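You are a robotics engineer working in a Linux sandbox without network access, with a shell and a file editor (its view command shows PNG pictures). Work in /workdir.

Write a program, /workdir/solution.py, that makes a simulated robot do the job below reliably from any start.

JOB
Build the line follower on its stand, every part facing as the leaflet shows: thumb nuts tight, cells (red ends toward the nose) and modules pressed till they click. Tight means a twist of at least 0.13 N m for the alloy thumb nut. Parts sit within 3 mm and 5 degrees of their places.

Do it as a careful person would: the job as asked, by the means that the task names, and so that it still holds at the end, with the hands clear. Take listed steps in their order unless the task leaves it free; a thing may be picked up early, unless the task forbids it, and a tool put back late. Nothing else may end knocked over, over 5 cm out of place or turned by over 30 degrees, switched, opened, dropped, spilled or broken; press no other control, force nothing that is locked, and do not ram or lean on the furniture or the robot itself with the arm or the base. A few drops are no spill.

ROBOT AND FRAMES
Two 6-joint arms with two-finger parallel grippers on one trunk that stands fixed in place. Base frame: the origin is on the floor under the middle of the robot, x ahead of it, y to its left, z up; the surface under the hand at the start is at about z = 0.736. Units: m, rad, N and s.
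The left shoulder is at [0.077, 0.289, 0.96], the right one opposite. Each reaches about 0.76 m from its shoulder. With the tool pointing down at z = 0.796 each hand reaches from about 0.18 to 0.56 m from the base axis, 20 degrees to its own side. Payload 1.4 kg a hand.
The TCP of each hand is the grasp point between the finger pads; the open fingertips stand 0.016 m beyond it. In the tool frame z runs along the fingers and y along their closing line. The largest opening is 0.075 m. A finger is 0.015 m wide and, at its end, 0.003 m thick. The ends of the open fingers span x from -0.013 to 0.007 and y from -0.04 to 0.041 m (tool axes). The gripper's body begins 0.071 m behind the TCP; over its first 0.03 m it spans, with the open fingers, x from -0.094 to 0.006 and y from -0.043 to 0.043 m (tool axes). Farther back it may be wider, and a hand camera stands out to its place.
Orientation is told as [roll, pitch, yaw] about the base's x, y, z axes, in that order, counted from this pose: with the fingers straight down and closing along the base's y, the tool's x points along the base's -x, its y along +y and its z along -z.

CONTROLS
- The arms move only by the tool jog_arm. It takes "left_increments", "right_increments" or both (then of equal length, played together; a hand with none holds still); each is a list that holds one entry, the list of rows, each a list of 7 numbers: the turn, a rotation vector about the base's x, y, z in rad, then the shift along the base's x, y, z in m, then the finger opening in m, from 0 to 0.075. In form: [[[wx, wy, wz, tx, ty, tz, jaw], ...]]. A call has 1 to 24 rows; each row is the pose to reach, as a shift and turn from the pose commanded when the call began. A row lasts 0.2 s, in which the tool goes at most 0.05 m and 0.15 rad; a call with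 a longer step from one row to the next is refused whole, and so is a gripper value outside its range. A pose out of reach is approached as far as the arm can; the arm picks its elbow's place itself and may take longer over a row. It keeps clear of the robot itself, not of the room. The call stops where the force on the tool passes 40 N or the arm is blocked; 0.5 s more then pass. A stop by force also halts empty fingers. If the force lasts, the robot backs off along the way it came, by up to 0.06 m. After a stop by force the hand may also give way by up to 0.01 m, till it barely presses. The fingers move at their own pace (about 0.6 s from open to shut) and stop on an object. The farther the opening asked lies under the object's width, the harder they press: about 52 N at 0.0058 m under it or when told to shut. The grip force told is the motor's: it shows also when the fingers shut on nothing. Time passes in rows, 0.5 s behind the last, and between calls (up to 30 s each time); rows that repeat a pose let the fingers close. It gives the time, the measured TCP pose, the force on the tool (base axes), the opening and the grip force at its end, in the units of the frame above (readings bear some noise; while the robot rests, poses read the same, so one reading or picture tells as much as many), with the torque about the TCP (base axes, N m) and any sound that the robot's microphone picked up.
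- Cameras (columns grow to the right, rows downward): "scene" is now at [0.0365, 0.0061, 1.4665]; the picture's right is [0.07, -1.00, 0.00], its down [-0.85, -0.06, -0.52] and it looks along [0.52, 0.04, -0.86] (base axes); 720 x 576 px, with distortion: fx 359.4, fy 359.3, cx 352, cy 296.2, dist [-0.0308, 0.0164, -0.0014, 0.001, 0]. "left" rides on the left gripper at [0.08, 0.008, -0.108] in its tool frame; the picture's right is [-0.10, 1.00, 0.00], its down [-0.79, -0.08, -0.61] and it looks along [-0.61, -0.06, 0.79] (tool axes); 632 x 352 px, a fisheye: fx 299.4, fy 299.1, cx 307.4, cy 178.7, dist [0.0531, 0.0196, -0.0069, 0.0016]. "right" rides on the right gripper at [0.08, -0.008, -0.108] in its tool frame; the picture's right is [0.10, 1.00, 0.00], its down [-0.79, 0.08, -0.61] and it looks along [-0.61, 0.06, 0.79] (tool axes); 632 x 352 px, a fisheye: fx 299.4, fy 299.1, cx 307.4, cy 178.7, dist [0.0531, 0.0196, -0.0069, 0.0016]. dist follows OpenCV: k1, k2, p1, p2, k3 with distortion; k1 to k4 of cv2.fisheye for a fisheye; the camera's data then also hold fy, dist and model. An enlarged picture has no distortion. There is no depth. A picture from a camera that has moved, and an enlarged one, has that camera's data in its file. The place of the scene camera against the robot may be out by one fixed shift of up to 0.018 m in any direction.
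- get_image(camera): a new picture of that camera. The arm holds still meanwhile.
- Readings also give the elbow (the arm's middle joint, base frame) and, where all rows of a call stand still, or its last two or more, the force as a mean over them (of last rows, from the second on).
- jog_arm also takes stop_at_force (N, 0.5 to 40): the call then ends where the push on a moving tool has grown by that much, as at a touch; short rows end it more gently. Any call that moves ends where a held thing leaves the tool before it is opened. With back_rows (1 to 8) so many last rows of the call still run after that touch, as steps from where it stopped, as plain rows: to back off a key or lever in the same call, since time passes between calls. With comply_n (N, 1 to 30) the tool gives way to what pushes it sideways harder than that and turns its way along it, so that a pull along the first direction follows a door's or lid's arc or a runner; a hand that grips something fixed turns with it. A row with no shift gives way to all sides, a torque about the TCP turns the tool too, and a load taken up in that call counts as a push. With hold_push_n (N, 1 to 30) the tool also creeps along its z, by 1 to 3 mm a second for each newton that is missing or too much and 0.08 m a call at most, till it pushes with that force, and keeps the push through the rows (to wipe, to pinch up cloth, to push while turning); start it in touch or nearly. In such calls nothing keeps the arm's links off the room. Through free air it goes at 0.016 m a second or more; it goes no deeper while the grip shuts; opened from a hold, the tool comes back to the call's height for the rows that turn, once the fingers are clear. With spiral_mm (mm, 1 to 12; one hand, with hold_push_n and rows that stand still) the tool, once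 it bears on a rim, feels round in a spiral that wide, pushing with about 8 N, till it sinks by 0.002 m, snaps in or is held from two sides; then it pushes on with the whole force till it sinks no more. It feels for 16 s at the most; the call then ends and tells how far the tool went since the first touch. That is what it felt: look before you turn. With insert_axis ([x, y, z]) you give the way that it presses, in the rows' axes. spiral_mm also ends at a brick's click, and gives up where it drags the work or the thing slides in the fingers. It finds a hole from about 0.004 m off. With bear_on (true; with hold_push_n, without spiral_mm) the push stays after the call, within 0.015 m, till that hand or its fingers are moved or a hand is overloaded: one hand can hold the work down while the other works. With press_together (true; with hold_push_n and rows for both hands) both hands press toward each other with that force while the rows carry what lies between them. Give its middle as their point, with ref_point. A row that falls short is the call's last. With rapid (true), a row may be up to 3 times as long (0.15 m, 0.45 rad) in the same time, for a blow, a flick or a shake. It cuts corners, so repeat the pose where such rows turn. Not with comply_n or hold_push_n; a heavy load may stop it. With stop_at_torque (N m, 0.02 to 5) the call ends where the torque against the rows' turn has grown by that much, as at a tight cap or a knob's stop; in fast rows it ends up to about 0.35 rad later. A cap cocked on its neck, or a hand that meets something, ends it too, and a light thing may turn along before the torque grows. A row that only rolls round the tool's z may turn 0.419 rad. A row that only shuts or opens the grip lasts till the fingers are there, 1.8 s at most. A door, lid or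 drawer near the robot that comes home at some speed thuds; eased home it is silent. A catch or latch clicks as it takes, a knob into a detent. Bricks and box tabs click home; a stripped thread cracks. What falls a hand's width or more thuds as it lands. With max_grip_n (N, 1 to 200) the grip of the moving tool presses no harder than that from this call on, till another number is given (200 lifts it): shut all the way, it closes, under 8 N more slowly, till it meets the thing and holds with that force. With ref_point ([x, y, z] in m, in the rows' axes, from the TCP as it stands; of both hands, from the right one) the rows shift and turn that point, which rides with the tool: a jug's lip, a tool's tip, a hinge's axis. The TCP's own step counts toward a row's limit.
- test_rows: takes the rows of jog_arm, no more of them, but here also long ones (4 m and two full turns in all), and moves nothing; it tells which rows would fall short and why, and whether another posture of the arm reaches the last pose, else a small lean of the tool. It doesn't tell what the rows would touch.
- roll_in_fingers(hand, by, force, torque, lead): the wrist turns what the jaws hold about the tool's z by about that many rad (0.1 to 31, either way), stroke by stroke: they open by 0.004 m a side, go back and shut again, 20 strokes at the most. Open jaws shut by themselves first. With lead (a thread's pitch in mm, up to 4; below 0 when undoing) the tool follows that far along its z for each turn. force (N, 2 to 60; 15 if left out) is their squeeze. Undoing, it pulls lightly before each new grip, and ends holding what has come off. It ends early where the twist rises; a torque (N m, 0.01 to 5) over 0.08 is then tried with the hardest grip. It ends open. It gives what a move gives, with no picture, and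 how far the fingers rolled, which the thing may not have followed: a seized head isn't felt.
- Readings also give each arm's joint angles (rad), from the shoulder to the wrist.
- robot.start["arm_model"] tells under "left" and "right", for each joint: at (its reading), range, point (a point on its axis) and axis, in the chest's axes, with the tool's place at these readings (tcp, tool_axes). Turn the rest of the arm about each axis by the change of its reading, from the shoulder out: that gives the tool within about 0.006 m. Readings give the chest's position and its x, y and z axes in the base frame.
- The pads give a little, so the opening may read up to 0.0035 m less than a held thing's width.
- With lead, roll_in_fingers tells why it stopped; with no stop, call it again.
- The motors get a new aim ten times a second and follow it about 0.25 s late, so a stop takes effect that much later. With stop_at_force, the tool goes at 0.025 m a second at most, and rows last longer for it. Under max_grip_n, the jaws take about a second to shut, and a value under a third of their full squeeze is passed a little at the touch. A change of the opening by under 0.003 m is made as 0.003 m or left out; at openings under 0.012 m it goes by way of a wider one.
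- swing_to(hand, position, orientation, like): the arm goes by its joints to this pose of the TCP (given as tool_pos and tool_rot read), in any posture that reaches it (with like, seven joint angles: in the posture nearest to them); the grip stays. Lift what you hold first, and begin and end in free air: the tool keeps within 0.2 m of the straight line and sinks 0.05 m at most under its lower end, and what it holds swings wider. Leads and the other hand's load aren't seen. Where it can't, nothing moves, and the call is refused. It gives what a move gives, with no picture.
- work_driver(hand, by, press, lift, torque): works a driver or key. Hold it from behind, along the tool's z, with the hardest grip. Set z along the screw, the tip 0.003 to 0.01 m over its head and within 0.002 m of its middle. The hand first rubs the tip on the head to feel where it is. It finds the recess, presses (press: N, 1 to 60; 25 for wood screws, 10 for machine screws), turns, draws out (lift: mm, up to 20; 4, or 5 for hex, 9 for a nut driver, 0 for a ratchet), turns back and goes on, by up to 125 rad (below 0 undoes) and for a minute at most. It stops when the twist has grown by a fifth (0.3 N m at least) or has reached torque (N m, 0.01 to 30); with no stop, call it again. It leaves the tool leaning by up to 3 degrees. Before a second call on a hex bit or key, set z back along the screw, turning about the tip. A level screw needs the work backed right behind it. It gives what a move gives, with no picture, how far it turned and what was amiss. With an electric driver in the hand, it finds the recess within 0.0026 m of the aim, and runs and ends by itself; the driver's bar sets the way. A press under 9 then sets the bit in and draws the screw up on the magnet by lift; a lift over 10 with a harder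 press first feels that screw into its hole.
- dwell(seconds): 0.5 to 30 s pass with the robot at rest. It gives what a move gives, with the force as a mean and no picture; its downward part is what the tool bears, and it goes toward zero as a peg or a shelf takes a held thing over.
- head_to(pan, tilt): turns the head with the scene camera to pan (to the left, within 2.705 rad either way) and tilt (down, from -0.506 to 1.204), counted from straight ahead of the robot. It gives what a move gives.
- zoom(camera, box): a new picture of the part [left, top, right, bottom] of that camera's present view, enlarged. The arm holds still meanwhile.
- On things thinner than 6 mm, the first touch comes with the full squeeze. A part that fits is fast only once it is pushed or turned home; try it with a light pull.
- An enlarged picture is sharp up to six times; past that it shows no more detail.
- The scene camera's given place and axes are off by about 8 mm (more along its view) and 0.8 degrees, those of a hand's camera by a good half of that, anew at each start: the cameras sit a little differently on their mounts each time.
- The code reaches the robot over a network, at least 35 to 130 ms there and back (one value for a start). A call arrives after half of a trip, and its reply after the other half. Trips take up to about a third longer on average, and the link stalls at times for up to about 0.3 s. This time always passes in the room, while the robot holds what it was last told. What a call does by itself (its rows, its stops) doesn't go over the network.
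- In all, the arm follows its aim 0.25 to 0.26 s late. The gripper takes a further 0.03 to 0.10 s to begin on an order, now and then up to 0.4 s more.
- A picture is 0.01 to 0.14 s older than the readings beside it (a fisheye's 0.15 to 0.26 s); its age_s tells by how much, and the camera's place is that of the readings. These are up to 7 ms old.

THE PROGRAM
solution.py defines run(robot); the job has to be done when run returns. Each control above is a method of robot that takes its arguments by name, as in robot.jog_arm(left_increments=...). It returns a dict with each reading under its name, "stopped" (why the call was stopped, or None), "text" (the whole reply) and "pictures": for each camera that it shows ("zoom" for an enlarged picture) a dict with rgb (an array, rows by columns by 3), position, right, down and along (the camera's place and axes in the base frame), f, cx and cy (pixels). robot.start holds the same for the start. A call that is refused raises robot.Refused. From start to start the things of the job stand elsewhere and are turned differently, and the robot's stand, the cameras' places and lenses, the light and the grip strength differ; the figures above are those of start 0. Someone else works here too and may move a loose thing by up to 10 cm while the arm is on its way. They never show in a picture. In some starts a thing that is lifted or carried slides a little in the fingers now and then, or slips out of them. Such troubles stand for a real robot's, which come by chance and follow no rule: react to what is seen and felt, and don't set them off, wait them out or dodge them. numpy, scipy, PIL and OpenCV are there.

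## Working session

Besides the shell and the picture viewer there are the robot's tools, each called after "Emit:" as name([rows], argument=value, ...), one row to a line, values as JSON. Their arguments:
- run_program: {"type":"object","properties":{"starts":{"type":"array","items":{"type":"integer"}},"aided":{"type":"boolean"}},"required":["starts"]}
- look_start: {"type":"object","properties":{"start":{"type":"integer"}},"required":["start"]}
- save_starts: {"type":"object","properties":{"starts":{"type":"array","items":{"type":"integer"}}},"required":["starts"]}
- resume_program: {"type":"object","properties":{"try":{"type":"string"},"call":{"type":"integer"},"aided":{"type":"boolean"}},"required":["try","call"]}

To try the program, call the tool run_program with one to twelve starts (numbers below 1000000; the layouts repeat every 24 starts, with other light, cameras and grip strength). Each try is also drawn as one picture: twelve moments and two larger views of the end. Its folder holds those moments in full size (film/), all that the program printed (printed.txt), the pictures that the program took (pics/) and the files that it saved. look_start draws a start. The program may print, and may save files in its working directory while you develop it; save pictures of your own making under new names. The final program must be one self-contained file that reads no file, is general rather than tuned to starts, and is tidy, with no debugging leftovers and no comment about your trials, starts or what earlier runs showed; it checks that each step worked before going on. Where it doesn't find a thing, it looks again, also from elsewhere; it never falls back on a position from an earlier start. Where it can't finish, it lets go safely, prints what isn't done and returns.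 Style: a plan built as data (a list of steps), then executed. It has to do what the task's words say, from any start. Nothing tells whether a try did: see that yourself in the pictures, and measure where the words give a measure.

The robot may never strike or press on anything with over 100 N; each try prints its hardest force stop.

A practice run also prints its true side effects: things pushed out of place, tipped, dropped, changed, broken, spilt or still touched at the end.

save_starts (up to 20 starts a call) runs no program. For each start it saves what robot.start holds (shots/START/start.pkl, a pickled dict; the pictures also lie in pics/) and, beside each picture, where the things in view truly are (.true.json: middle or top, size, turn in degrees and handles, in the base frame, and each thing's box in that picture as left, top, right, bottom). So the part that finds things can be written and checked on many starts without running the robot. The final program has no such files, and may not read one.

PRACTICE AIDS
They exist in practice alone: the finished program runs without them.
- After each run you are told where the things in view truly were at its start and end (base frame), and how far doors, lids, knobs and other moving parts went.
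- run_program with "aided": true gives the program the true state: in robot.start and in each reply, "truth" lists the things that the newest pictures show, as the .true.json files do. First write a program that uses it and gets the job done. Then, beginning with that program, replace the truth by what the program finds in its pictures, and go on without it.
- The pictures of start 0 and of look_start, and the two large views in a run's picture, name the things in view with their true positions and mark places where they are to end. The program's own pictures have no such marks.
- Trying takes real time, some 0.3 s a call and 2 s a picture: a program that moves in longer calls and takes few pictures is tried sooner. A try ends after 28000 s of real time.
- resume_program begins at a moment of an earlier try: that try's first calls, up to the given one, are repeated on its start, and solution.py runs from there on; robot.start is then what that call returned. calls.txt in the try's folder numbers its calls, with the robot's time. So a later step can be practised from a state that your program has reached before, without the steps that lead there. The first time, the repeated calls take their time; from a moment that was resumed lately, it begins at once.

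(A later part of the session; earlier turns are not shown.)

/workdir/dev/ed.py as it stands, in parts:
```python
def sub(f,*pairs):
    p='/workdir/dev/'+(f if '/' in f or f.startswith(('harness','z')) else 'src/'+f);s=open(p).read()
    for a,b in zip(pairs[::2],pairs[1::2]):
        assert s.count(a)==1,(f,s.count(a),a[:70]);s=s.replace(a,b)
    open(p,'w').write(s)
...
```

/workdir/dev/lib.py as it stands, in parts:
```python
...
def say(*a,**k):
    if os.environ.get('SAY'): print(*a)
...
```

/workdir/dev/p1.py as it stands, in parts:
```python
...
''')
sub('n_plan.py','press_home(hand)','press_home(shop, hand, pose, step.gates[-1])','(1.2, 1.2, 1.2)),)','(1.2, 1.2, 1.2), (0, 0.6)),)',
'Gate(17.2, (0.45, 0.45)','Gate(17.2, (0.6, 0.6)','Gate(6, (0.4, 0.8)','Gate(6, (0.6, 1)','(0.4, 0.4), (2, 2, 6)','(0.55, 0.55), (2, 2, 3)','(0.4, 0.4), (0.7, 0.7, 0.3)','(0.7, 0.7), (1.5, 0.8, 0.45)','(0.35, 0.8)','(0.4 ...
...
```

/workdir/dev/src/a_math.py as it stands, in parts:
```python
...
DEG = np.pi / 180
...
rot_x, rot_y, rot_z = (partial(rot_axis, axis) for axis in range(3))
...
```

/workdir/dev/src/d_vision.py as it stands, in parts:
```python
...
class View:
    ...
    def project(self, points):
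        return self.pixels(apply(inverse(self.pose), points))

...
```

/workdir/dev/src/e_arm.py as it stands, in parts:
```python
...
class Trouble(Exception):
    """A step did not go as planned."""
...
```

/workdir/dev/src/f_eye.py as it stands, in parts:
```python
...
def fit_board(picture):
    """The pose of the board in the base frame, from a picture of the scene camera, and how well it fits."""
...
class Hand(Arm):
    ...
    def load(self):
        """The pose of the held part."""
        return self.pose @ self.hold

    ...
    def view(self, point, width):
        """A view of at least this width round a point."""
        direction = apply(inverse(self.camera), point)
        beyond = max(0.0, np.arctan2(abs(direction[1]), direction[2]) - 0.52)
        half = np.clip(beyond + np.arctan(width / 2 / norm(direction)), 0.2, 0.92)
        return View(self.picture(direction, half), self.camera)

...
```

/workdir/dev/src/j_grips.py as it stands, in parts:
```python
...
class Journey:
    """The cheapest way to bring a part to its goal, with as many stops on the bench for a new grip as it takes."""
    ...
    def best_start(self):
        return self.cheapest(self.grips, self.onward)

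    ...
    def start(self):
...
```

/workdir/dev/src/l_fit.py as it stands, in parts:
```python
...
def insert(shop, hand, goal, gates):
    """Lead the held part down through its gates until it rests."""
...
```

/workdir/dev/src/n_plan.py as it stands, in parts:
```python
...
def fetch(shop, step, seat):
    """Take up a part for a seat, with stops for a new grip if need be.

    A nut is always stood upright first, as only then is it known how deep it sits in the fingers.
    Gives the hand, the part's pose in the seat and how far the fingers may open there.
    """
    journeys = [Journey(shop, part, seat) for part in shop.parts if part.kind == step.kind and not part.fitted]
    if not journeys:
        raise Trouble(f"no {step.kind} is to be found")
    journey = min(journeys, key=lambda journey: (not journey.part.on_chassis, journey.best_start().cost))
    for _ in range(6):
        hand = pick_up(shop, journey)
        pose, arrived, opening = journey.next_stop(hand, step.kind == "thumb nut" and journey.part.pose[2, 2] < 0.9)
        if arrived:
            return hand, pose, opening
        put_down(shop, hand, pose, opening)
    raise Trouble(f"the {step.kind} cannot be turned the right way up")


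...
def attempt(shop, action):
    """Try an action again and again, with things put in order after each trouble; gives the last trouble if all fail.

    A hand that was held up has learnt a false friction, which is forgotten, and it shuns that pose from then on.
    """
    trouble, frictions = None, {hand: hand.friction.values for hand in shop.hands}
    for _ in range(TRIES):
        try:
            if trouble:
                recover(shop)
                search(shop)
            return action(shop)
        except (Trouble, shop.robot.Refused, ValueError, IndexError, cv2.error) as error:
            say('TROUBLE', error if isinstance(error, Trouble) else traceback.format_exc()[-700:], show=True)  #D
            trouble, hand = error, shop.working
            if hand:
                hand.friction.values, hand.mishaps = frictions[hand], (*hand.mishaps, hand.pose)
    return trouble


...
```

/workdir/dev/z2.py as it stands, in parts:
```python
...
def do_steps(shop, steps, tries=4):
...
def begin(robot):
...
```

```bash
cd /workdir/dev; cat lib.py | head -40; for n in 366 1474 1510 2096; do sed -n "${n},$((n+3))p" ../solution.py; done; grep -v '#D' src/j_grips.py
```

```text
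import glob,json,pickle,time,sys,os
for _f in sorted(glob.glob('/workdir/dev/src/*.py')): exec(compile(open(_f).read(),_f,'exec'))
from mont import mont
np.set_printoptions(precision=3,suppress=True,linewidth=200)
def load(f):
    p=json.load(open(f+'.json'));p['rgb']=cv2.imread(f+'.png')[:,:,::-1].copy();return p
def campose(p):
    U,_,V=np.linalg.svd(np.c_[p['right'],p['down'],p['along']]);return frame(U@V,p['position'])
def overlay(view,bodies,others=(),scale=2,crop=None,gain=None,spacing=3,col=(0,255,0)):
    line=outline(view,list(bodies),list(others),spacing)
    gain=gain or 130/view.level
    im=cv2.resize(np.clip(view.rgb[:,:,::-1]*gain,0,255).astype('u1'),None,fx=scale,fy=scale,interpolation=cv2.INTER_CUBIC)
    for u in np.round((line.pixels+.5)*scale-.5).astype(int): im[u[1],u[0]]=col; im[u[1],min(u[0]+1,im.shape[1]-1)]=col
    if crop is True and len(line.pixels):
        c=(line.pixels.min(0)+line.pixels.max(0))/2*scale;h=(np.ptp(line.pixels,axis=0).max()/2+12)*scale
        im=cv2.getRectSubPix(im,(int(2*h),int(2*h)),(float(int(c[0]))+.5,float(int(c[1]))+.5))
    elif crop not in (None,True): im=im[int(crop[1]*scale):int(crop[3]*scale),int(crop[0]*scale):int(crop[2]*scale)]
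    return im
def render(view,bodies,step=1):
    u,v=np.meshgrid(np.arange(0,view.size[0],step),np.arange(0,view.size[1],step))
    d,c,o,_=trace(view,bodies,np.c_[u.ravel(),v.ravel()].astype(float))
    return c.reshape(*u.shape,3)[:,:,::-1].astype('u1')
def say(*a,**k):
    if os.environ.get('SAY'): print(*a)
def snap(*a,**k): pass
def fmt(d): return np.r_[d[:3] / DEG, d[3:] / MM]
exec(open('/workdir/dev/pk.py').read())
def keep(*a): pass
def checkpoint(*a): pass
IDLE_FRICTION = np.array([4.5, 6, 5, 8, 10, 10]) * 1e-3; LOAD_FRICTION=.14; SAG=np.full(6,.035)
def folder(run): return glob.glob(f'/workdir/runs/{run}' + ('' if '_' in run else '_*'))[0]
def stored(run,call):
    shop,hand,p=loads(open(f'{folder(run)}/v{call:04d}.pkl','rb'));p['rgb']=cv2.imdecode(p['rgb'],1)[:,:,::-1].copy();return shop,hand,p
def replay(run,call):
    shop,hand,p=stored(run,call);shop.ground=Terrain(shop.fixtures+shop.room)
    class R:
        n=call
        def zoom(s,**k): s.n+=1;return dict(text='',pictures=dict(zoom=stored(run,s.n-1)[2]))
    hand.robot=R();hand.rested=True;return shop,hand
@cache
def stances(kind):
    """The turns in which a part can lie on a flat top, each with whether it lies there firmly."""
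    solid = SOLIDS[kind]
@cache
def outer_points(kind):
    return skin(SOLIDS[kind], 0.005)

@cache
def leaning_anyhow(kind):
    found = []
    for stance, R in leaning(kind, COMPASS):
@cache
def grips_of(kind, spacing=10):
    found = []
    for pinch in PINCHES[kind]:
# ----------------------------------------------------------------------------
# Ways to grip the parts, and journeys from where they lie to where they belong
# ----------------------------------------------------------------------------


@dataclass(frozen=True)
class Pinch:
    """Two opposite faces of a part (mm): where they lie along an axis, and, in the other two axes,
    the rectangle that the pads can bear on and the places for the fingertips, each with a cost.
    For a pinch across two edges, these axes are slanted by so many degrees about x and y."""
    axis: int
    faces: tuple
    patch: tuple
    anchors: tuple
    slant: tuple = (0, 0)


def board_pinches(width, length):
    def anchors(half):
        return (0, 9.3, 0), (-0.4 * half, 9.3, 0.4), (0.4 * half, 9.3, 0.4)
    return [Pinch(0, (-width / 2, width / 2), (-length / 2, length / 2, 8.5, 10.1), anchors(min(length, 28) / 2)),
            Pinch(1, (-length / 2, length / 2), (-width / 2, width / 2, 8.5, 10.1), anchors(width / 2))]


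PINCHES = {
    "line sensor": board_pinches(16, 24),
    "buzzer": [*board_pinches(16, 16),
               *[Pinch(axis, (-1.9 * side, 15.1 * side), (-4, 4, 11.5, 11.5), ((0, 11.5, 8),), np.multiply(slant, side))
                 for axis, slant in enumerate([(0, -34), (34, 0)]) for side in SIDES]],
    "driver": [*board_pinches(20, 28), Pinch(1, (5.6, 12.6), (-8, 8, 10.1, 18), ((0, 17, 8),))],
    "controller": [board_pinches(18, 45)[0], Pinch(1, (-23.5, 22.5), (-4, 4, 8.5, 11), ((0, 9.7, 1),)),
                   *[Pinch(1, (-19, 19), (x - 1.25, x + 1.25, 0, 8.5), ((x, 2.5, 1), (x, 4, 1))) for x in (-7.6, 7.6)]],
    "range sensor": [Pinch(1, (-22.5, 22.5), (3.1, 4.7, 10.1, 30.9), ((3.9, 16, 0), (3.9, 20.5, 0), (3.9, 25, 0.3))),
                     Pinch(0, (-8.2, 4.7), (7, 19, 15, 26), ((11, 20.5, 1.5),)),
                     Pinch(0, (-8.2, 4.7), (-19, -7, 15, 26), ((-11, 20.5, 1.5),)),
                     Pinch(2, (0, 30.9), (3.5, 5.5, -12, 12), ((4.4, 0, 2),))],
    "thumb nut": [Pinch(0, (-8.9, 8.9), (0, 0, 3, 12), ((0, 7.5, 0), (0, 5, 0.1), (0, 10, 0.1)))],
    "cell": [Pinch(1, (-9, 9), (-30, 30, 0, 0), ((0, 0, 0), *[(x, 0, abs(x) / 2) for x in (-26, -16, 16, 26)]))],
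    "drive unit": [Pinch(0, (-12.3, 12.3), (-50, -2, 0, 0), ((-36, 0, 0),)),
                   Pinch(0, (-30, 30), (-64.5, -58.5, 0, 0), ((-61.5, 0, 0),)),
                   Pinch(1, (-65.5, -57.5), (-10, 10, 15, 28), ((0, 22, 0),))],
    "clamp bar": [Pinch(0, (-9, 9), (-42, 42, 0, 6), ((0, 3, 0), *[(y, 3, abs(y) / 60) for y in (-28, -20, 20, 28)]))],
    "deck": [Pinch(1, (-29, 29), (-74, 74, 0, 3), ((0, 1.5, 0), (-20, 1.5, 0.6), (20, 1.5, 0.6)))],
}
ROOMS = ((8 * MM, 0.0), (5 * MM, 0.3), (2.5 * MM, 1.2))
TIPPINGS = ((0, 0.0), (12 * DEG, 1.5), (21 * DEG, 9.0), (35 * DEG, 50.0))
SKEWS = np.arange(-40, 41, 8) * DEG
STOP_COST = 4.0


@dataclass
class Grips:
    """Poses of the tool in a part's frame, each with the widest opening that the part itself leaves room for."""
    poses: np.ndarray
    widths: np.ndarray
    costs: np.ndarray
    widest: np.ndarray


def pierces(solid, points):
    """Whether any of some points is inside a solid."""
    near = points[np.all((points > solid.low) & (points < solid.high), axis=1)]
    behind = near @ solid.planes[:, :3].T < solid.planes[:, 3]
    return len(near) and np.logical_and.reduceat(behind, solid.plane_at[:-1], axis=1).any()


def socket_grips():
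    """The fingertips stand on the deck and close on its two rear sockets; so the hand may lean, and reaches farther."""
    poses = [frame(rot_x(lean * DEG) @ rot_z(np.pi / 2) @ TOOL_DOWN) for lean in range(0, 46, 5)]
    soles = [min(apply(pose, FINGERTIPS), key=lambda point: point[2]) * [0, 1, 1] for pose in poses]
    return [(shift(*(np.array([13.5, 0, 2.5]) * MM - sole)) @ pose, 48.7 * MM, 3.5, 59 * MM)
            for pose, sole in zip(poses, soles)]


@cache
def grips_of(kind, spacing=10):
    found = []
    for pinch in PINCHES[kind]:
        axes = rot(np.radians([*pinch.slant, 0])).T
        closing, flat = axes[pinch.axis], np.delete(axes, pinch.axis, 0)
        middle, width = closing * np.mean(pinch.faces) * MM, np.ptp(pinch.faces) * MM
        u0, u1, v0, v1 = pinch.patch
        patch = np.mgrid[u0:u1 + 0.1:0.5, v0:v1 + 0.1:0.5].reshape(2, -1).T * MM @ flat + middle
        for angle, side, (u, v, cost) in itertools.product(np.arange(0, 360, spacing) * DEG, SIDES, pinch.anchors):
            along = -np.array([np.sin(angle), np.cos(angle)]) @ flat
            R = np.c_[np.cross(side * closing, along), side * closing, along]
            least = np.inf
            for past in (0, 2, 4.5, 8):
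                pose = frame(R, np.array([u, v]) * MM @ flat + middle - R @ [-MM, 0, (15.5 - past) * MM])
                x, _, z = apply(inverse(pose), patch).T / MM
                on_pad = (z < 14.3) & (z > -8) & (x < 5.5) & (x > -5.3 + 0.82 * (z - 14.7))
                length = np.sqrt(12 * (x[on_pad].var() + z[on_pad].var())) if on_pad.any() else 0
                deep = 15.5 - z[on_pad].min() if on_pad.any() else 0
                total = cost + 7 / max(length, 0.1) + 3 / max(deep, 0.1)
                if length > 4 and deep > 3 and total < least - 0.05:
                    least = total
                    found.append((pose, width, total))
    strays = [FINGERTIPS + np.array([x, 0, z]) * 2 * MM
              for x, z in ((0, 0), (-1, 0), (-0.7, 0.7), (0, 1), (0.7, 0.7), (1, 0))]
    fingers, body = np.vstack([*strays, FINGER_ROOTS]), HAND_BODY[::2] + 0.004 * UP
    found = [(pose, width, cost, OPEN) for pose, width, cost in found
             if not pierces(SOLIDS[kind], apply(pose, np.vstack([opened(fingers, width + 0.002), body])))]
    found += socket_grips() if kind == "deck" else []
    return Grips(*map(np.array, zip(*found)))


def tools_at(kind, pose, grips, tipping=0.0):
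    """The tool's pose for each likeness of a part's pose (rows) and each grip (columns).

    A tool that would lean far can lean less by tipping the part onto an edge, from where it settles by itself.
    """
    tools = (pose @ SYMMETRIES[kind])[:, None] @ grips.poses
    if not tipping:
        return tools
    tipped = tools @ frame(rot_y(-np.sign(tools[..., 2, 0]) * tipping))
    outline = apply(inverse(grips.poses), SOLIDS[kind].corners)
    tipped[..., :2, 3] += np.einsum("lgab,gb->lga", (tools - tipped)[..., :2, :3], outline.mean(1))
    tipped[..., 2,
           3] += np.subtract(*(np.einsum("lgb,gnb->lgn", T[..., 2, :3], outline).min(2) for T in (tools, tipped)))
    return np.where(tools[..., 2:3, 2:3] > -np.cos(38 * DEG), tipped, np.eye(4))


def holds(hand, tools, grips, terrain, leeway=0.0, care=1, rise=0.03):
    """What it costs to hold a part with each of these tool poses (infinite where it cannot be done),
    and how far the fingers may open there. Care puts more weight on an easy posture and a free view."""
    costs, openings = np.full(tools.shape[:2], np.inf), np.zeros(tools.shape[:2])
    at = np.array(np.nonzero((tools[..., 2, 2] < -0.45) & (np.abs(tools[..., 2, 1]) < 0.62)))
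    at = at[:, terrain.clearance(apply(tools[tuple(at)], HAND_OUTLINE), 7) > 0.004 - 3 * leeway]
    q = hand.calibration.rough_joints(tools[tuple(at)] + np.multiply.outer([0, rise], shift(z=1) - np.eye(4))[:, None])
    effort = strain(q, 50 * leeway).max(0)
    at, q, effort = at[:, effort < 1], q[0, effort < 1], effort[effort < 1]
    if not len(q):
        return costs, openings
    tool, width = tools[tuple(at)], grips.widths[at[1]]
    body = np.minimum(terrain.clearance(apply(tool, HAND_BODY), 7) - 0.004, plinth_clearance(hand, q)) + 3 * leeway
    body = np.minimum(body, terrain.clearance(arm_spine(hand.calibration, q), ARM_RADIUS + 5) - ARM_RADIUS * MM
                      + 10 * leeway)
    flatness = np.linalg.norm(tool[:, :2, :3] @ unit(SIGHT_LINE[-1] - SIGHT_LINE[0]), axis=1)
    cost = (8 * (care - 1) * np.maximum(flatness - 0.6, 0) ** 2 + 3 * tool[:, 2, 1] ** 2
            + care * (3 * effort ** 2 + (np.arccos(np.minimum(-tool[:, 2, 2], 1)) / 0.8) ** 2)
            + np.where(body > 0, np.clip(1 - body / 0.01, 0, 1), np.inf)
            + 2 * care * (terrain.clearance(apply(tool, SIGHT_LINE)) < 0))
    for mishap in hand.mishaps:
        cost += 2.5 * np.exp(-np.sum((difference(tool, mishap) / np.repeat([0.25, 0.04], 3)) ** 2, axis=1))
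    tips = terrain.clearance(apply(tool, opened(FINGERTIPS, width + 0.001)))
    for room, price in ROOMS[::-1]:
        opening = np.minimum(width + 2 * room, grips.widest[at[1]])
        tips = np.minimum(tips, terrain.clearance(apply(tool, opened(FINGERTIPS, opening)), 0 if leeway else 1))
        roots = terrain.clearance(apply(tool, opened(FINGER_ROOTS, opening)), 2 if leeway else 3)
        total = cost + price + np.where(np.minimum(tips, roots - MM) > 0.4 * MM - leeway,
                                        np.clip(1 - tips / 0.002, 0, 2), np.inf)
        better = total < costs[tuple(at)]
        costs[tuple(at[:, better])], openings[tuple(at[:, better])] = total[better], opening[better]
    return costs, openings


def free_places(kind, terrain):
    """A few places before the chassis where a part can be put down, with level ground and room round them."""
    radius = int(np.max(np.linalg.norm(SOLIDS[kind].corners - SOLIDS[kind].middle, axis=1)) / MM) + 8
    cells = np.mgrid[-0.3:0.31:0.01, -0.31:-0.04:0.01, 0:0.005:0.01].reshape(3, -1).T
    level = np.where(over_board(cells), 0, TABLE)
    to_edge = np.abs(cells[:, 1] - BOARD_LOW[1]) / MM
    cost = np.where((to_edge > radius) & (terrain.height(cells, radius) < level + MM), 0.0, np.inf)
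    for reach, price in ((25, 1.0), (50, 0.5)):
        cost += price * np.clip((terrain.height(cells, radius + reach) - level) / 0.02, 0, 1.5)
    places = []
    for x in (0.02, 0.17, -0.15):
        best = np.argmin(cost + np.linalg.norm(cells - [x, -0.19, 0], axis=1) / 0.08)
        if np.isfinite(cost[best]):
            places.append(cells[best])
            cost[np.linalg.norm(cells - cells[best], axis=1) < 0.06] = np.inf
    return places


@dataclass
class Start:
    """How a part is taken up; the shutting fingers turn it on the spot by the skew."""
    cost: float
    hand: Hand
    grip: np.ndarray
    width: float
    opening: float
    widest: float
    skew: float


class Journey:
    """The cheapest way to bring a part to its goal, with as many stops on the bench for a new grip as it takes."""

    def __init__(self, shop, part, goal):
        self.hands, self.part, self.terrain = shop.hands, part, shop.terrain(part)
        self.grips, self.stops, self.remaining = grips_of(part.kind), [goal], np.zeros(1)
        self.charted, self.widest = False, OPEN
        self.onward = {hand: self.costs(hand, goal) + self.grips.costs for hand in self.hands}

    def costs(self, hand, pose, tipping=0.0):
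        tools = tools_at(self.part.kind, pose, self.grips, tipping)
        return holds(hand, tools, self.grips, self.terrain, 0, self.care(pose))[0].min(0)

    def care(self, pose):
        """An upright hand on a bent arm is steadiest, which counts at the goal, most of all for pressing."""
        if pose is not self.stops[0]:
            return 1
        return 7 if self.part.kind in SOCKETS else 1.5 if self.part.kind == "drive unit" else 4

    def chart(self):
        """Work out what the rest of the journey costs from each way of lying at each free place."""
        kind, self.charted = self.part.kind, True
        for place in free_places(kind, self.terrain):
            for R, firm in stances(kind):
                self.stops += [lying(kind, turn, place, self.terrain) for turn in headings(kind, R, 30 * DEG) if firm]
        leaving, arriving = {}, {}
        for hand in self.hands:
            costs = np.array([[self.costs(hand, stop, tipping) + price for stop in self.stops]
                              for tipping, price in TIPPINGS[:-1]])
            leaving[hand], arriving[hand] = costs[0], np.vstack([costs[0, :1], costs.min(0)[1:]])
        self.remaining = np.r_[0, np.full(len(self.stops) - 1, np.inf)]
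        for _ in range(5):
            self.remaining[1:] = STOP_COST + np.min([(leaving[hand] + self.onward[hand]).min(1) for hand in self.hands],
                                                    0)[1:]
            self.onward = {hand: (arriving[hand] + self.remaining[:, None]).min(0) + self.grips.costs
                           for hand in self.hands}
        self.remaining = np.minimum(self.remaining, 10 * STOP_COST)

    def cheapest(self, grips, onward, skew=0.0):
        """The best start with some grips, given what each hand's way onward costs with each of them."""
        kind, starts = self.part.kind, []
        tools = tools_at(kind, turn_about(rot_z(skew), self.part.middle) @ self.part.pose, grips)
        for hand in self.hands:
            costs, openings = holds(hand, tools, grips, self.terrain)
            roomy = (openings - 0.002) * np.cos(skew) > grips.widths + 0.014 * abs(np.sin(skew))
            turning = 0.1 * (3 - np.sum(tools[..., :3, :3] * hand.pose[:3, :3], axis=(2, 3)))
            costs += onward[hand] + turning + np.where(roomy, abs(skew) / 0.15, np.inf)
            at = likeness, k = np.unravel_index(np.argmin(costs), costs.shape)
            starts.append(Start(costs[at], hand, SYMMETRIES[kind][likeness] @ grips.poses[k], grips.widths[k],
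                                openings[at], grips.widest[k], skew))
        return min(starts, key=lambda start: start.cost)

    def best_start(self):
        return self.cheapest(self.grips, self.onward)

    def any_start(self, spacing=10, skews=(0,)):
        """The easiest way to take the part up, wherever it may lead."""
        grips = grips_of(self.part.kind, spacing)
        return min((self.cheapest(grips, dict.fromkeys(self.hands, grips.costs), skew) for skew in skews),
                   key=lambda start: start.cost)

    def start(self):
        if self.best_start().cost > STOP_COST + 3 and not self.charted:
            self.chart()
        start = self.best_start()
        if not np.isfinite(start.cost):
            start = self.any_start(2.5, SKEWS)
        self.widest = start.widest
        return start

    def next_stop(self, hand, aside=False):
        """Where the part goes as it is held (at worst, back): the pose, whether it is the goal, how far to open."""
        if aside and not self.charted:
            self.chart()
        grip, best = Grips(*(np.array([value])
                             for value in (inverse(hand.hold), hand.width, 0, self.widest))), (np.inf,)
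        for (tipping, price), k in itertools.product(TIPPINGS, np.argsort(self.remaining)):
            if self.remaining[k] + price < best[0] and (k or not (aside or tipping)):
                tools = tools_at(self.part.kind, self.stops[k], grip, tipping)
                drop = np.clip(-self.terrain.clearance(apply(tools, opened(FINGERTIPS, hand.width))), 0,
                               0.008 * bool(k))
                tools[..., 2, 3] += drop
                costs, openings = holds(hand, tools, grip, self.terrain, 1.5 * MM, self.care(self.stops[k]))
                costs += (drop / 0.003) ** 2
                cost, at = costs.min() + price + self.remaining[k], (np.argmin(costs), 0)
                best = (cost, tools[at] @ hand.hold, k == 0, openings[at]) if cost < best[0] else best
        if len(best) == 1 and not self.charted:
            self.chart()
            return self.next_stop(hand)
        if len(best) == 1:
            return self.part.pose, False, min(hand.width + 0.008, self.widest)
        return best[1:]
```

```bash
cd /workdir/dev; grep -v '#D' src/f_eye.py | sed -n 1,70p; grep -n "class Terrain" src/*.py; sed -n '/^class Terrain/,/^def /p' src/g_room.py
```

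```text
# ----------------------------------------------------------------------------
# Finding the board, and a hand with its camera
# ----------------------------------------------------------------------------

BOARD_HEIGHT = 0.75
SETTLING = 0.4


def fit_board(picture):
    """The pose of the board in the base frame, from a picture of the scene camera, and how well it fits."""
    camera = camera_pose(picture)
    ahead = frame(rot_z(-90 * DEG), (0.52, 0, BOARD_HEIGHT))
    view = View(picture, inverse(ahead) @ camera)
    bodies = [(BENCH, np.eye(4)), (CHASSIS, np.eye(4))] + [(SOLIDS[kind], pose) for kind, pose in RESTS]
    pixels = view.project(np.mgrid[-0.5:0.5:45j, -0.2:0.38:26j, 0:0:1j].reshape(3, -1).T)
    depth, colour, owner, _ = trace(view, bodies, pixels)
    points = apply(view.pose, view.rays(pixels) * depth[:, None])[owner >= 0]
    emphasis = np.array([0.35, 1, 1], np.float32)
    expected = tones(colour[owner >= 0] ** 2, 110) * emphasis
    expected -= expected.mean(0)
    image = tones(view.smooth(view.f / 200), view.level) * emphasis
    guesses = []
    for yaw in np.arange(-30, 31, 2.5) * DEG:
        places = np.mgrid[-0.3:0.3:41j, -0.15:0.15:21j, 0:0:1j].reshape(3, -1).T
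        at = view.project(points @ rot_z(yaw).T + places[:, None]).astype(np.float32)
        shown = view.inside(at)[..., None]
        seen = cv2.remap(image, at, None, cv2.INTER_NEAREST)
        seen = (seen - np.sum(seen * shown, axis=1, keepdims=True) / (shown.sum(1, keepdims=True) + 1)) * shown
        score = np.sum(seen * expected, axis=(1, 2)) / np.sqrt(np.sum(seen ** 2, axis=(1, 2)) + 1e-6)
        guesses.append((score.max(), frame(rot_z(yaw), places[score.argmax()])))
    prior = stiffness(np.array([1, 1, 5]) * DEG, 0.02)
    fits = []
    for _, guess in sorted(guesses, key=lambda item: -item[0])[:3]:
        fit = fit_edges([view], shifted(bodies, guess), [], guess[:3, 3], prior,
                        (0.03 * view.f, 0.015 * view.f, 5, 3))
        fits.append((fit.match, ahead @ fit.motion @ guess))
    match, board = max(fits, key=lambda item: item[0])
    return frame(rot_z(np.arctan2(board[1, 0], board[0, 0])), (*board[:2, 3], BOARD_HEIGHT)), match


def find_board(robot):
    """Look for the board with the scene camera, and if it does not show well, again with the head turned."""
    height, width, _ = robot.start["pictures"]["scene"]["rgb"].shape
    fits = []
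    for pan in (None, 0.0, 0.3, -0.3):
        if pan is not None:
            robot.head_to(pan=pan, tilt=0.95)
            time.sleep(SETTLING)
        fits.append(fit_board(robot.zoom(camera="scene", box=[0, 0, width, height])["pictures"]["zoom"]))
        board, match = max(fits, key=lambda item: item[1])
        if match > 0.42:
            break
    if match < 0.3:
        raise Trouble("the board with the kit is not to be seen")
    return board


def fit_fingers(view, opening, prior):
    """Correct the pose of a view, given in the tool's frame, by the fingers that it shows."""
    fingers, scale, fits = gripper(opening), view.f / 500, []
    for nearer in (0, 7, -7, 14, -14):
        start = shift(*(-nearer * MM * view.pose[:3, 2]))
        for _, turn in search_shift(view, [(fingers, start)], [], 50 * scale, count=2):
            fits.append(fit_edges([view], [(fingers, np.eye(4))], [], view.pose[:3, 3], prior,
                                  (24 * scale, 16 * scale, 8 * scale, 4, 3), turn @ start, spacing=4))
        if max(fit.match for fit in fits) > 0.75:
            break
    return max(fits, key=lambda fit: fit.match)


src/g_room.py:10:class Terrain:
class Terrain:
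    """The heights of bodies on a grid of one millimetre."""

    CORNER, CELLS = np.array([-0.7, -0.6]), np.array([1400, 1050])

    def __init__(self, bodies, ground=None):
        heights = np.full(self.CELLS, TABLE, np.float32) if ground is None else ground.widened(0).copy()
        for solid, pose in bodies:
            cells = (apply(pose, solid.corners)[:, :2] - self.CORNER) / MM
            normals = solid.planes[:, :3] @ pose[:3, :3].T + [0, 0, 1e-9]
            offsets = solid.planes[:, 3] + normals @ pose[:3, 3] + 0.3 * MM * np.hypot(*normals.T[:2])
            for k in range(len(solid.pieces)):
                own = cells[solid.corner_at[k]:solid.corner_at[k + 1]]
                low, high = (np.clip(end, 0, self.CELLS).astype(int) for end in (own.min(0), own.max(0) + 2))
                x, y = np.ogrid[low[0]:high[0], low[1]:high[1]]
                x, y, top, bottom = x * MM + self.CORNER[0], y * MM + self.CORNER[1], np.inf, -np.inf
                for face in range(solid.plane_at[k], solid.plane_at[k + 1]):
                    level = (offsets[face] - normals[face, 0] * x - normals[face, 1] * y) / normals[face, 2]
                    if normals[face, 2] > 0:
                        top = np.minimum(top, level)
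                    else:
                        bottom = np.maximum(bottom, level)
                patch = heights[low[0]:high[0], low[1]:high[1]]
                patch[:] = np.maximum(patch, np.where(top >= bottom, top, TABLE))
        self.maps = {0: heights}

    def widened(self, spread):
        """The map with every body grown sideways by so many millimetres."""
        if spread not in self.maps:
            shape = cv2.MORPH_ELLIPSE if 1 < spread < 8 else cv2.MORPH_RECT
            self.maps[spread] = cv2.dilate(self.maps[0], cv2.getStructuringElement(shape, (2 * spread + 1,) * 2))
        return self.maps[spread]

    def height(self, points, spread=0):
        x, y = (np.clip((points[..., k] - self.CORNER[k]) / MM + 0.5, 0, self.CELLS[k] - 1).astype(int) for k in (0, 1))
        return self.widened(spread)[x, y]

    def clearance(self, points, spread=0):
        """How far the lowest of some points (..., n, 3) stays above the map."""
        return np.min(points[..., 2] - self.height(points, spread), axis=-1)


def finger_points(levels, across):
```

```bash
cd /workdir/dev; sed -i "s/^shop0=meas.*/meas('fit_board',lambda:fit_board(r.start['pictures']['scene']))/" m1.py; python m1.py
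```

```text
fit_board                    kept    0.0 peak  132.1 total    2.6 (88, 234) 2.9s
ground                       kept    5.9 peak   45.7 total    8.6 (131, 234) 0.1s
terrain                      kept    5.9 peak    6.3 total   14.5 (131, 234) 0.0s
journey drive unit           kept   29.6 peak   55.2 total   44.1 (161, 234) 0.5s
 chart                       kept   17.7 peak   76.6 total   61.8 (188, 235) 25.8s
journey thumb nut            kept   29.5 peak   50.8 total   91.3 (204, 235) 0.4s
 chart                       kept   17.7 peak   54.8 total   61.9 (206, 235) 12.9s
journey cell                 kept   29.6 peak   48.3 total   91.5 (206, 235) 0.6s
 chart                       kept   17.7 peak  106.6 total   62.1 (249, 282) 27.6s
journey deck                 kept   29.5 peak   30.5 total   91.6 (249, 282) 0.4s
 chart                       kept   17.7 peak   25.0 total   62.2 (179, 282) 3.3s
journey buzzer               kept   29.8 peak   33.8 total   92.0 (185, 282) 1.0s
 chart                       kept   17.7 peak   35.0 total   62.6 (185, 282) 8.7s
journey range sensor         kept   29.6 peak   31.2 total   92.3 (185, 282) 0.6s
 chart                       kept   17.7 peak   37.0 total   62.9 (185, 282) 9.2s
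bring                        kept    0.8 peak    5.4 total   63.7 (186, 282) 2.5s
```

```bash
cd /workdir/dev; cat > /tmp/e.py <<'EOF'
import sys; sys.path.insert(0,'/workdir/dev')
from ed import sub
sub('f_eye.py',
'''    guesses = []
    for yaw in np.arange(-30, 31, 2.5) * DEG:
        places = np.mgrid[-0.3:0.3:41j, -0.15:0.15:21j, 0:0:1j].reshape(3, -1).T
        at = view.project(points @ rot_z(yaw).T + places[:, None]).astype(np.float32)
''','''
    def agreement(placed):
        at = view.project(placed).astype(np.float32)
''',
'''        score = np.sum(seen * expected, axis=(1, 2)) / np.sqrt(np.sum(seen ** 2, axis=(1, 2)) + 1e-6)
''','''        return np.sum(seen * expected, axis=(1, 2)) / np.sqrt(np.sum(seen ** 2, axis=(1, 2)) + 1e-6)

    guesses, places = [], np.mgrid[-0.3:0.3:41j, -0.15:0.15:21j, 0:0:1j].reshape(3, -1).T
    for yaw in np.arange(-30, 31, 2.5) * DEG:
        score = np.concatenate([agreement(points @ rot_z(yaw).T + row[:, None]) for row in np.split(places, 41)])
''')
sub('n_plan.py',
'''    journeys = [Journey(shop, part, seat) for part in shop.parts if part.kind == step.kind and not part.fitted]
    if not journeys:
        raise Trouble(f"no {step.kind} is to be found")
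    journey = min(journeys, key=lambda journey: (not journey.part.on_chassis, journey.best_start().cost))
''','''    journey = min((Journey(shop, part, seat) for part in shop.parts if part.kind == step.kind and not part.fitted),
                  key=lambda journey: (not journey.part.on_chassis, journey.best_start().cost), default=None)
    if journey is None:
        raise Trouble(f"no {step.kind} is to be found")
''',
'trouble, hand = error, shop.working','trouble, hand = error.with_traceback(None), shop.working')
EOF
python - <<'EOF'
exec(open('lib.py').read())
r=[fit_board(pickle.load(open(f,'rb'))['pictures']['scene']) for f in sorted(glob.glob('../shots/*/start.pkl'))[:5]]
pickle.dump(r,open('/tmp/fb.pkl','wb'))
EOF
python /tmp/e.py; python - <<'EOF'
exec(open('lib.py').read())
r=[fit_board(pickle.load(open(f,'rb'))['pictures']['scene']) for f in sorted(glob.glob('../shots/*/start.pkl'))[:5]]
for a,b in zip(r,pickle.load(open('/tmp/fb.pkl','rb'))): print(np.abs(a[0]-b[0]).max(),a[1]-b[1])
EOF
cat > z9.py <<'EOF'
def experiment(robot):
    import tracemalloc, threading, sys
    tracemalloc.start(); main = threading.get_ident(); peaks = {}; go = [1]
    def poll():
        while go:
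            f = sys._current_frames()[main]; names = []
            while f:
                if f.f_globals is globals() and not f.f_code.co_name.startswith('<'): names.append(f.f_code.co_name)
                f = f.f_back
            k = '>'.join(names[::-1][3:9]); m = tracemalloc.get_traced_memory()[1] / 1e6; tracemalloc.reset_peak()
            peaks[k] = max(peaks.get(k, 0), m); time.sleep(0.004)
    threading.Thread(target=poll, daemon=True).start()
    shop = begin(robot)
    do_steps(shop, [0, 1, 2, 4])
    go.clear(); time.sleep(0.1)
    import resource
    for k, m in sorted(peaks.items(), key=lambda i: -i[1])[:40]: say('MEM', round(m), k)
    say('MEM maxrss', resource.getrusage(0).ru_maxrss // 1024, 'now', tracemalloc.get_traced_memory()[0] / 1e6)
EOF
python build.py z2.py z3.py z9.py
```

```text
0.0 0.0
0.0 0.0
0.0 0.0
0.0 0.0
0.0 0.0
```

Emit:
run_program(starts=[20], aided=true)

```text
start 20: the program ran to its end; ended at 445 s after 203 calls; force stops 0; side effects: none; picture: runs/063_start20/film.png
truly, at the start (base frame, m): drive unit middle [0.472, 0.401, 0.775], turned -79.0 degrees; drive unit middle [0.49, 0.303, 0.775], turned -79.0 degrees; clamp bar middle [0.421, 0.47, 0.758], turned -80.0 degrees; upper deck middle [0.625, -0.168, 0.759], turned -80.0 degrees; lithium cell middle [0.338, 0.34, 0.752], turned -139.0 degrees; line sensor middle [0.63, 0.119, 0.75], turned 119.0 degrees; lithium cell middle [0.404, 0.279, 0.752], turned -80.0 degrees; line sensor middle [0.415, -0.251, 0.738], turned -153.0 degrees; alloy thumb nut middle [0.659, 0.024, 0.749], turned 35.0 degrees; alloy thumb nut middle [0.3, -0.251, 0.737], turned 133.0 degrees; alloy thumb nut middle [0.663, -0.384, 0.737], turned 174.0 degrees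; controller board middle [0.496, -0.381, 0.738], turned -16.0 degrees; driver module middle [0.514, -0.174, 0.752], turned -180.0 degrees; buzzer module middle [0.687, -0.267, 0.752], turned 170.0 degrees; range sensor middle [0.559, -0.257, 0.751], turned -36.0 degrees; robot chassis middle [0.512, 0.086, 0.78], turned -80.0 degrees
truly, at the end (base frame, m): drive unit middle [0.573, -0.017, 0.779], turned 103.0 degrees; drive unit middle [0.492, -0.033, 0.779], turned -79.0 degrees; clamp bar middle [0.532, -0.025, 0.795], turned -79.0 degrees; upper deck middle [0.625, -0.168, 0.759], turned -80.0 degrees; lithium cell middle [0.339, 0.339, 0.752], turned -139.0 degrees; line sensor middle [0.63, 0.119, 0.75], turned 119.0 degrees; lithium cell middle [0.531, 0.078, 0.778], turned -79.0 degrees; line sensor middle [0.415, -0.251, 0.738], turned -153.0 degrees; alloy thumb nut middle [0.323, 0.032, 0.737], turned 45.0 degrees; alloy thumb nut middle [0.3, -0.251, 0.737], turned 133.0 degrees; alloy thumb nut middle [0.663, -0.384, 0.737], turned 174.0 degrees; controller board middle [0.496, -0.381, 0.738], turned -16.0 degrees; driver module middle [0.514, -0.174, 0.752], turned -180.0 degrees; buzzer module middle [0.687, -0.267, 0.752], turned 170.0 degrees; range sensor middle [0.559, -0.257, 0.751], turned -36.0 degrees
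calls 203 sim 445 real 539
```

```bash
cd /workdir; grep MEM runs/063_start20/log.txt | cut -d' ' -f4- | awk 'NR<=22||/maxrss/'; grep -v '#D' dev/src/i_search.py | sed -n '/^def search(/,/^def [a-z_]*(/p' | head -60
```

```text
207 attempt>find_parts>search>survey>take_stock>study
137 attempt>bring_forward>__init__>costs>tools_at
136 attempt>bring_forward>__init__
136 attempt>bring_forward>__init__>costs>holds>rough_joints
135 attempt>bring_forward>__init__>costs>holds>clearance
126 attempt>bring_forward>pick_up>start>any_start>cheapest
125 attempt>bring_forward>__init__>costs>holds>strain
121 attempt>bring_forward>pick_up>check_on>study>credible
118 attempt>bring_forward>__init__>costs>holds>apply
118 attempt>bring_forward>pick_up>check_on>study>confirm
117 attempt>bring_forward>__init__>costs>holds>plinth_clearance
117 attempt>bring_forward>__init__>costs>holds
116 attempt>bring_forward>pick_up>check_on>study>identify
115 attempt>bring_forward>__init__>costs>holds>opened
114 attempt>carry_out>fetch>pick_up>check_on>study
113 attempt>bring_forward>__init__>costs>holds>arm_spine
112 attempt>bring_forward>pick_up>close_on>approach>pose
109 attempt>bring_forward>__init__>terrain>__init__
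109 attempt>carry_out>fetch>pick_up>close_on>approach
102 attempt>bring_forward>pick_up>start>chart>costs
101 attempt>carry_out>fetch>best_start>cheapest>holds
100 attempt>bring_forward>put_down>view_of_held>look>orient
maxrss 323 now 12.66
def search(shop, first_views=()):
    """Look, from ever new places, where lost parts are likeliest to be, until all are found.

    In the end a fair sighting has to do for a sure one; every part is looked at again before it is gripped.
    """
    free = within_reach(SEARCH_GRID) & (Terrain([], shop.ground).height(SEARCH_GRID) < 0.01)
    x, y = SEARCH_GRID[..., 0], SEARCH_GRID[..., 1]
    hope = np.where((np.abs(x) < 0.51) & (y > -0.29) & (y < 0.18), 1.0, 0.15)
    for part in shop.lost:
        if part.pose is not None:
            hope += 20 * np.exp(-np.sum((SEARCH_GRID - part.middle)[..., :2] ** 2, axis=-1) / 0.11 ** 2)
    hope, cameras, shop.hunches = hope * free, [], []
    for hand, point in first_views:
        hope[survey(shop, hand, shop.viewpoint(point, SURVEY_DISTANCE, [hand])[1], point)] *= 0.05
    for turn in range(16):
        if not shop.lost:
            return
        point = SEARCH_GRID[np.unravel_index(np.argmax(cv2.GaussianBlur(hope, (0, 0), 5) * free), hope.shape)]
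        hope *= 1 - 0.5 * np.exp(-np.sum((SEARCH_GRID - point) ** 2, axis=-1) / 0.06 ** 2)
        try:
            hand, q = shop.viewpoint(point, SURVEY_DISTANCE - 0.05 * (turn > 5), shop.hands, 0.4 * (turn > 5), cameras)
        except Trouble:
            continue
        hope[survey(shop, hand, q, point)] *= 0.05
        cameras = cameras[-3:] + [hand.camera[:3, 3]]
    for hunch in sorted(shop.hunches, key=lambda hunch: -hunch.match):
        if any(part.kind == hunch.kind for part in shop.lost):
            regain(shop, hunch)


def lose(shop, part):
```

```bash
cd /workdir/dev; grep -v '#D' src/i_search.py | sed -n '1,/^def search(/p' | head -170; grep -v '#D' src/g_sight.py | sed -n '/^def identify(/,/^def [a-z_]*(/p'
```

```text
# ----------------------------------------------------------------------------
# Searching for parts
# ----------------------------------------------------------------------------

SEARCH_GRID = np.mgrid[-0.58:0.585:0.01, -0.34:0.285:0.01, 0:0.005:0.01][..., 0].transpose(1, 2, 0)
SURVEY_DISTANCE = 0.29


def credible(found, view, known):
    """A nut has no telling colour, so it has to show its outline and must not be a known one seen again.

    Tipped over and seen from the side, it also has to show its flutes, as any two straight edges would fit it.
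    """
    if found.kind in MAIN_COLOURS:
        return True
    eye, axis = view.pose[:3, 3], found.pose[:3, 2]
    sight = unit(apply(found.pose, SOLIDS[found.kind].middle) - eye)
    again = any(part.kind == found.kind and norm(np.cross(sight, part.middle - eye)) < 0.009 for part in known)
    sidelong = abs(axis[2]) < 0.97 and abs(axis @ sight) < 0.75
    return found.match > 0.35 and not again and (not sidelong or fluting(view, found.pose) > 1.6)


def study(shop, hand, place, kinds, width, part=None):
    """Take a close view of a place and tell what lies there; a known part is first tried where it should be."""
    view = hand.view(place, width)
    others = shop.landmarks(part) + [known.body for known in shop.parts if known is not part and not known.fitted
                                     and not known.on_rest] + hand.bodies()
    scale = max(2, round(view.f * MM / norm(place - view.pose[:3, 3])))
    novelty, terrain = Novelty(view, others, scale, 15), shop.terrain(part)
    expected = part and confirm(novelty, others, part.kind, part.pose, terrain)
    findings = [expected] if part else []
    if not (part and part.on_rest and expected.match > 0.48):
        findings += identify(novelty, others, place, kinds, terrain)
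    findings = [found for found in findings if credible(found, view, set(shop.parts) - {part})]
    for found in findings[:2]:
        findings += [confirm(novelty, others, found.kind, pose, terrain) for pose in overturned(found.kind, found.pose)]
    certain = {found.kind for found in findings if found.sound and found.match > SURE}
    findings = [found for found in findings if found.sound or found.kind not in certain]
    best = max(findings, key=lambda found: found.worth * (1.06 if found is expected else 1), default=None)
    if not (best and best.sound):
        shop.hunches += [best] if best and best.kind in MAIN_COLOURS and min(best.match, best.shown) > 0.52 else []
        fair = part and best and expected.match > 0.48 and expected.shown > 0.4
        best = expected if fair and expected.worth > 0.6 * best.worth else None
    if best is None:
        return None
    if best.kind == "buzzer":
        best.pose = turned_buzzer(view, best.pose, others, (part or best).pose)
    return best


def turned_buzzer(view, pose, others, earlier):
    """A buzzer looks alike after a quarter turn but for its strips; if they do not show, the earlier pose decides."""
    across, along = strip_gap(view, pose, others)
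    wrong = across > along + 0.06 if across else along < 0.04 if along else abs(pose[:3, 0] @ earlier[:3, 0]) < 0.7
    return pose @ frame(rot_z(np.pi / 2)) if wrong else pose


def take_stock(shop, hand, view):
    """Find lost parts where they last were or among what stands out in a wide view; gives the cells that it covers."""
    novelty = Novelty(view, shop.landmarks() + shop.clutter() + shop.room + hand.bodies(), 2, 8)

    def in_sight(points):
        x, y, z = np.moveaxis(apply(inverse(view.pose), points), -1, 0)
        return (np.abs(x) < 0.85 * z) & (y > -1.4 * z) & (np.linalg.norm(points - view.pose[:3, 3], axis=-1) < 0.42)

    strayed = [part for part in shop.lost if part.pose is not None]
    for part in strayed:
        if in_sight(part.middle):
            regain(shop, study(shop, hand, part.middle, [], part.solid.span + 0.06, part))
    for _, spot in novelty.spots({MAIN_COLOURS[part.kind] for part in strayed if part.kind in MAIN_COLOURS})[:16]:
        known = any(np.min(np.linalg.norm(apply(part.pose, outer_points(part.kind))[:, :2] - spot[:2], axis=1)) < 0.009
                    for part in shop.parts)
        if shop.lost and in_sight(spot) and not known:
            kinds = {part.kind for part in shop.lost + shop.parts if not (part.fitted or part.on_rest)}
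            regain(shop, study(shop, hand, spot, sorted(kinds), 0.1 if kinds <= set(LOOSE) else 0.2))
    for spot in novelty.glints()[:3]:
        fallen = [part for part in strayed if part in shop.lost and part.middle[2] > STRAY_HEIGHT]
        if in_sight(spot) and any(part.kind == "thumb nut" for part in fallen):
            regain(shop, study(shop, hand, spot, ["thumb nut"], 0.1))
    open_ground = cv2.erode((novelty.depth > 0.15).astype(np.uint8), np.ones((9, 9))) > 0
    pixels = view.project(SEARCH_GRID + [0, 0, 0.005])
    at = tuple(np.clip(pixels / 2, 0, np.array(novelty.shape[::-1]) - 1).astype(int).T[::-1].transpose(0, 2, 1))
    unhidden = np.linalg.norm(novelty.points[at] - SEARCH_GRID, axis=-1) < 0.03
    return view.inside(pixels, 10) & open_ground[at] & unhidden & in_sight(SEARCH_GRID)


def survey(shop, hand, q, point):
    hand.jaw = 0.015
    shop.travel(hand, q)
    view = shop.look(hand, point, 0.66)
    if not view.oriented and len(hand.calibration.sightings) < 3:
        return np.zeros(SEARCH_GRID.shape[:2], bool)
    return take_stock(shop, hand, view)


def search(shop, first_views=()):
def identify(novelty, others, place, kinds, terrain):
    """What lies near a place in a close view: the findings, the best first."""
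    view, guesses, findings = novelty.view, [], []
    distance = norm(place - view.pose[:3, 3])
    seen_at = np.linalg.norm(novelty.pixels - view.project(place), axis=2) * distance / view.f

    def aligned(kind, R, pixel, reach, share):
        stride = max(1, round(share * SOLIDS[kind].span * view.f / distance / novelty.scale))
        score, step, *_ = novelty.score(SOLIDS[kind], on_sight_line(kind, R, view, pixel, terrain), reach, stride)
        return score, pixel + step

    for kind in kinds:
        near = seen_at < SOLIDS[kind].span / 2 + 0.006
        colours = {name: np.array(COLOURS[name]) for name in {piece.colour for piece in SOLIDS[kind].pieces}}
        gains = np.max([novelty.evidence(shade * colour)[near] for colour in colours.values() for shade in (1, 0.6)],
                       0).clip(0)
        if kind not in MAIN_COLOURS:
            bore = likeliest_bore(view, novelty.pixels[seen_at < max(0.022, 1.5 * seen_at.min())], place + 0.005 * UP)
            findings.append(examine(novelty, others, kind, lying(kind, np.eye(3), bore, terrain), terrain))
        elif novelty.evidence(0.8 * colours[MAIN_COLOURS[kind]])[near].clip(0).sum() < 0.1 * gains.sum():
            continue
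        if gains.sum() > 10:
            middle = np.average(novelty.pixels[near], axis=0, weights=gains)
            guesses += [(*aligned(kind, R, middle, 6, 0.06), kind, stance, R)
                        for stance, R in likely_turns(kind, view.on_level(middle, place[2])[0], terrain)]
    guesses.sort(key=lambda guess: -guess[0])
    chosen, tried = {kind: [] for kind in kinds}, set()
    for rank, (score, pixel, kind, stance, R) in enumerate(guesses):
        rival = not chosen[kind] and score > 0.7 * guesses[0][0]
        wanted = rank < 40 and len(findings) < 9 or rival or kind == guesses[0][2] and (kind, stance) not in tried
        if wanted and unlike(kind, chosen[kind], R, 18 * DEG):
            tried.add((kind, stance))
            chosen[kind].append(R)
            pose = on_sight_line(kind, R, view, aligned(kind, R, pixel, 3, 0.03)[1], terrain)
            findings.append(examine(novelty, others, kind, pose, terrain))
    return sorted(findings, key=lambda found: -found.worth)
```

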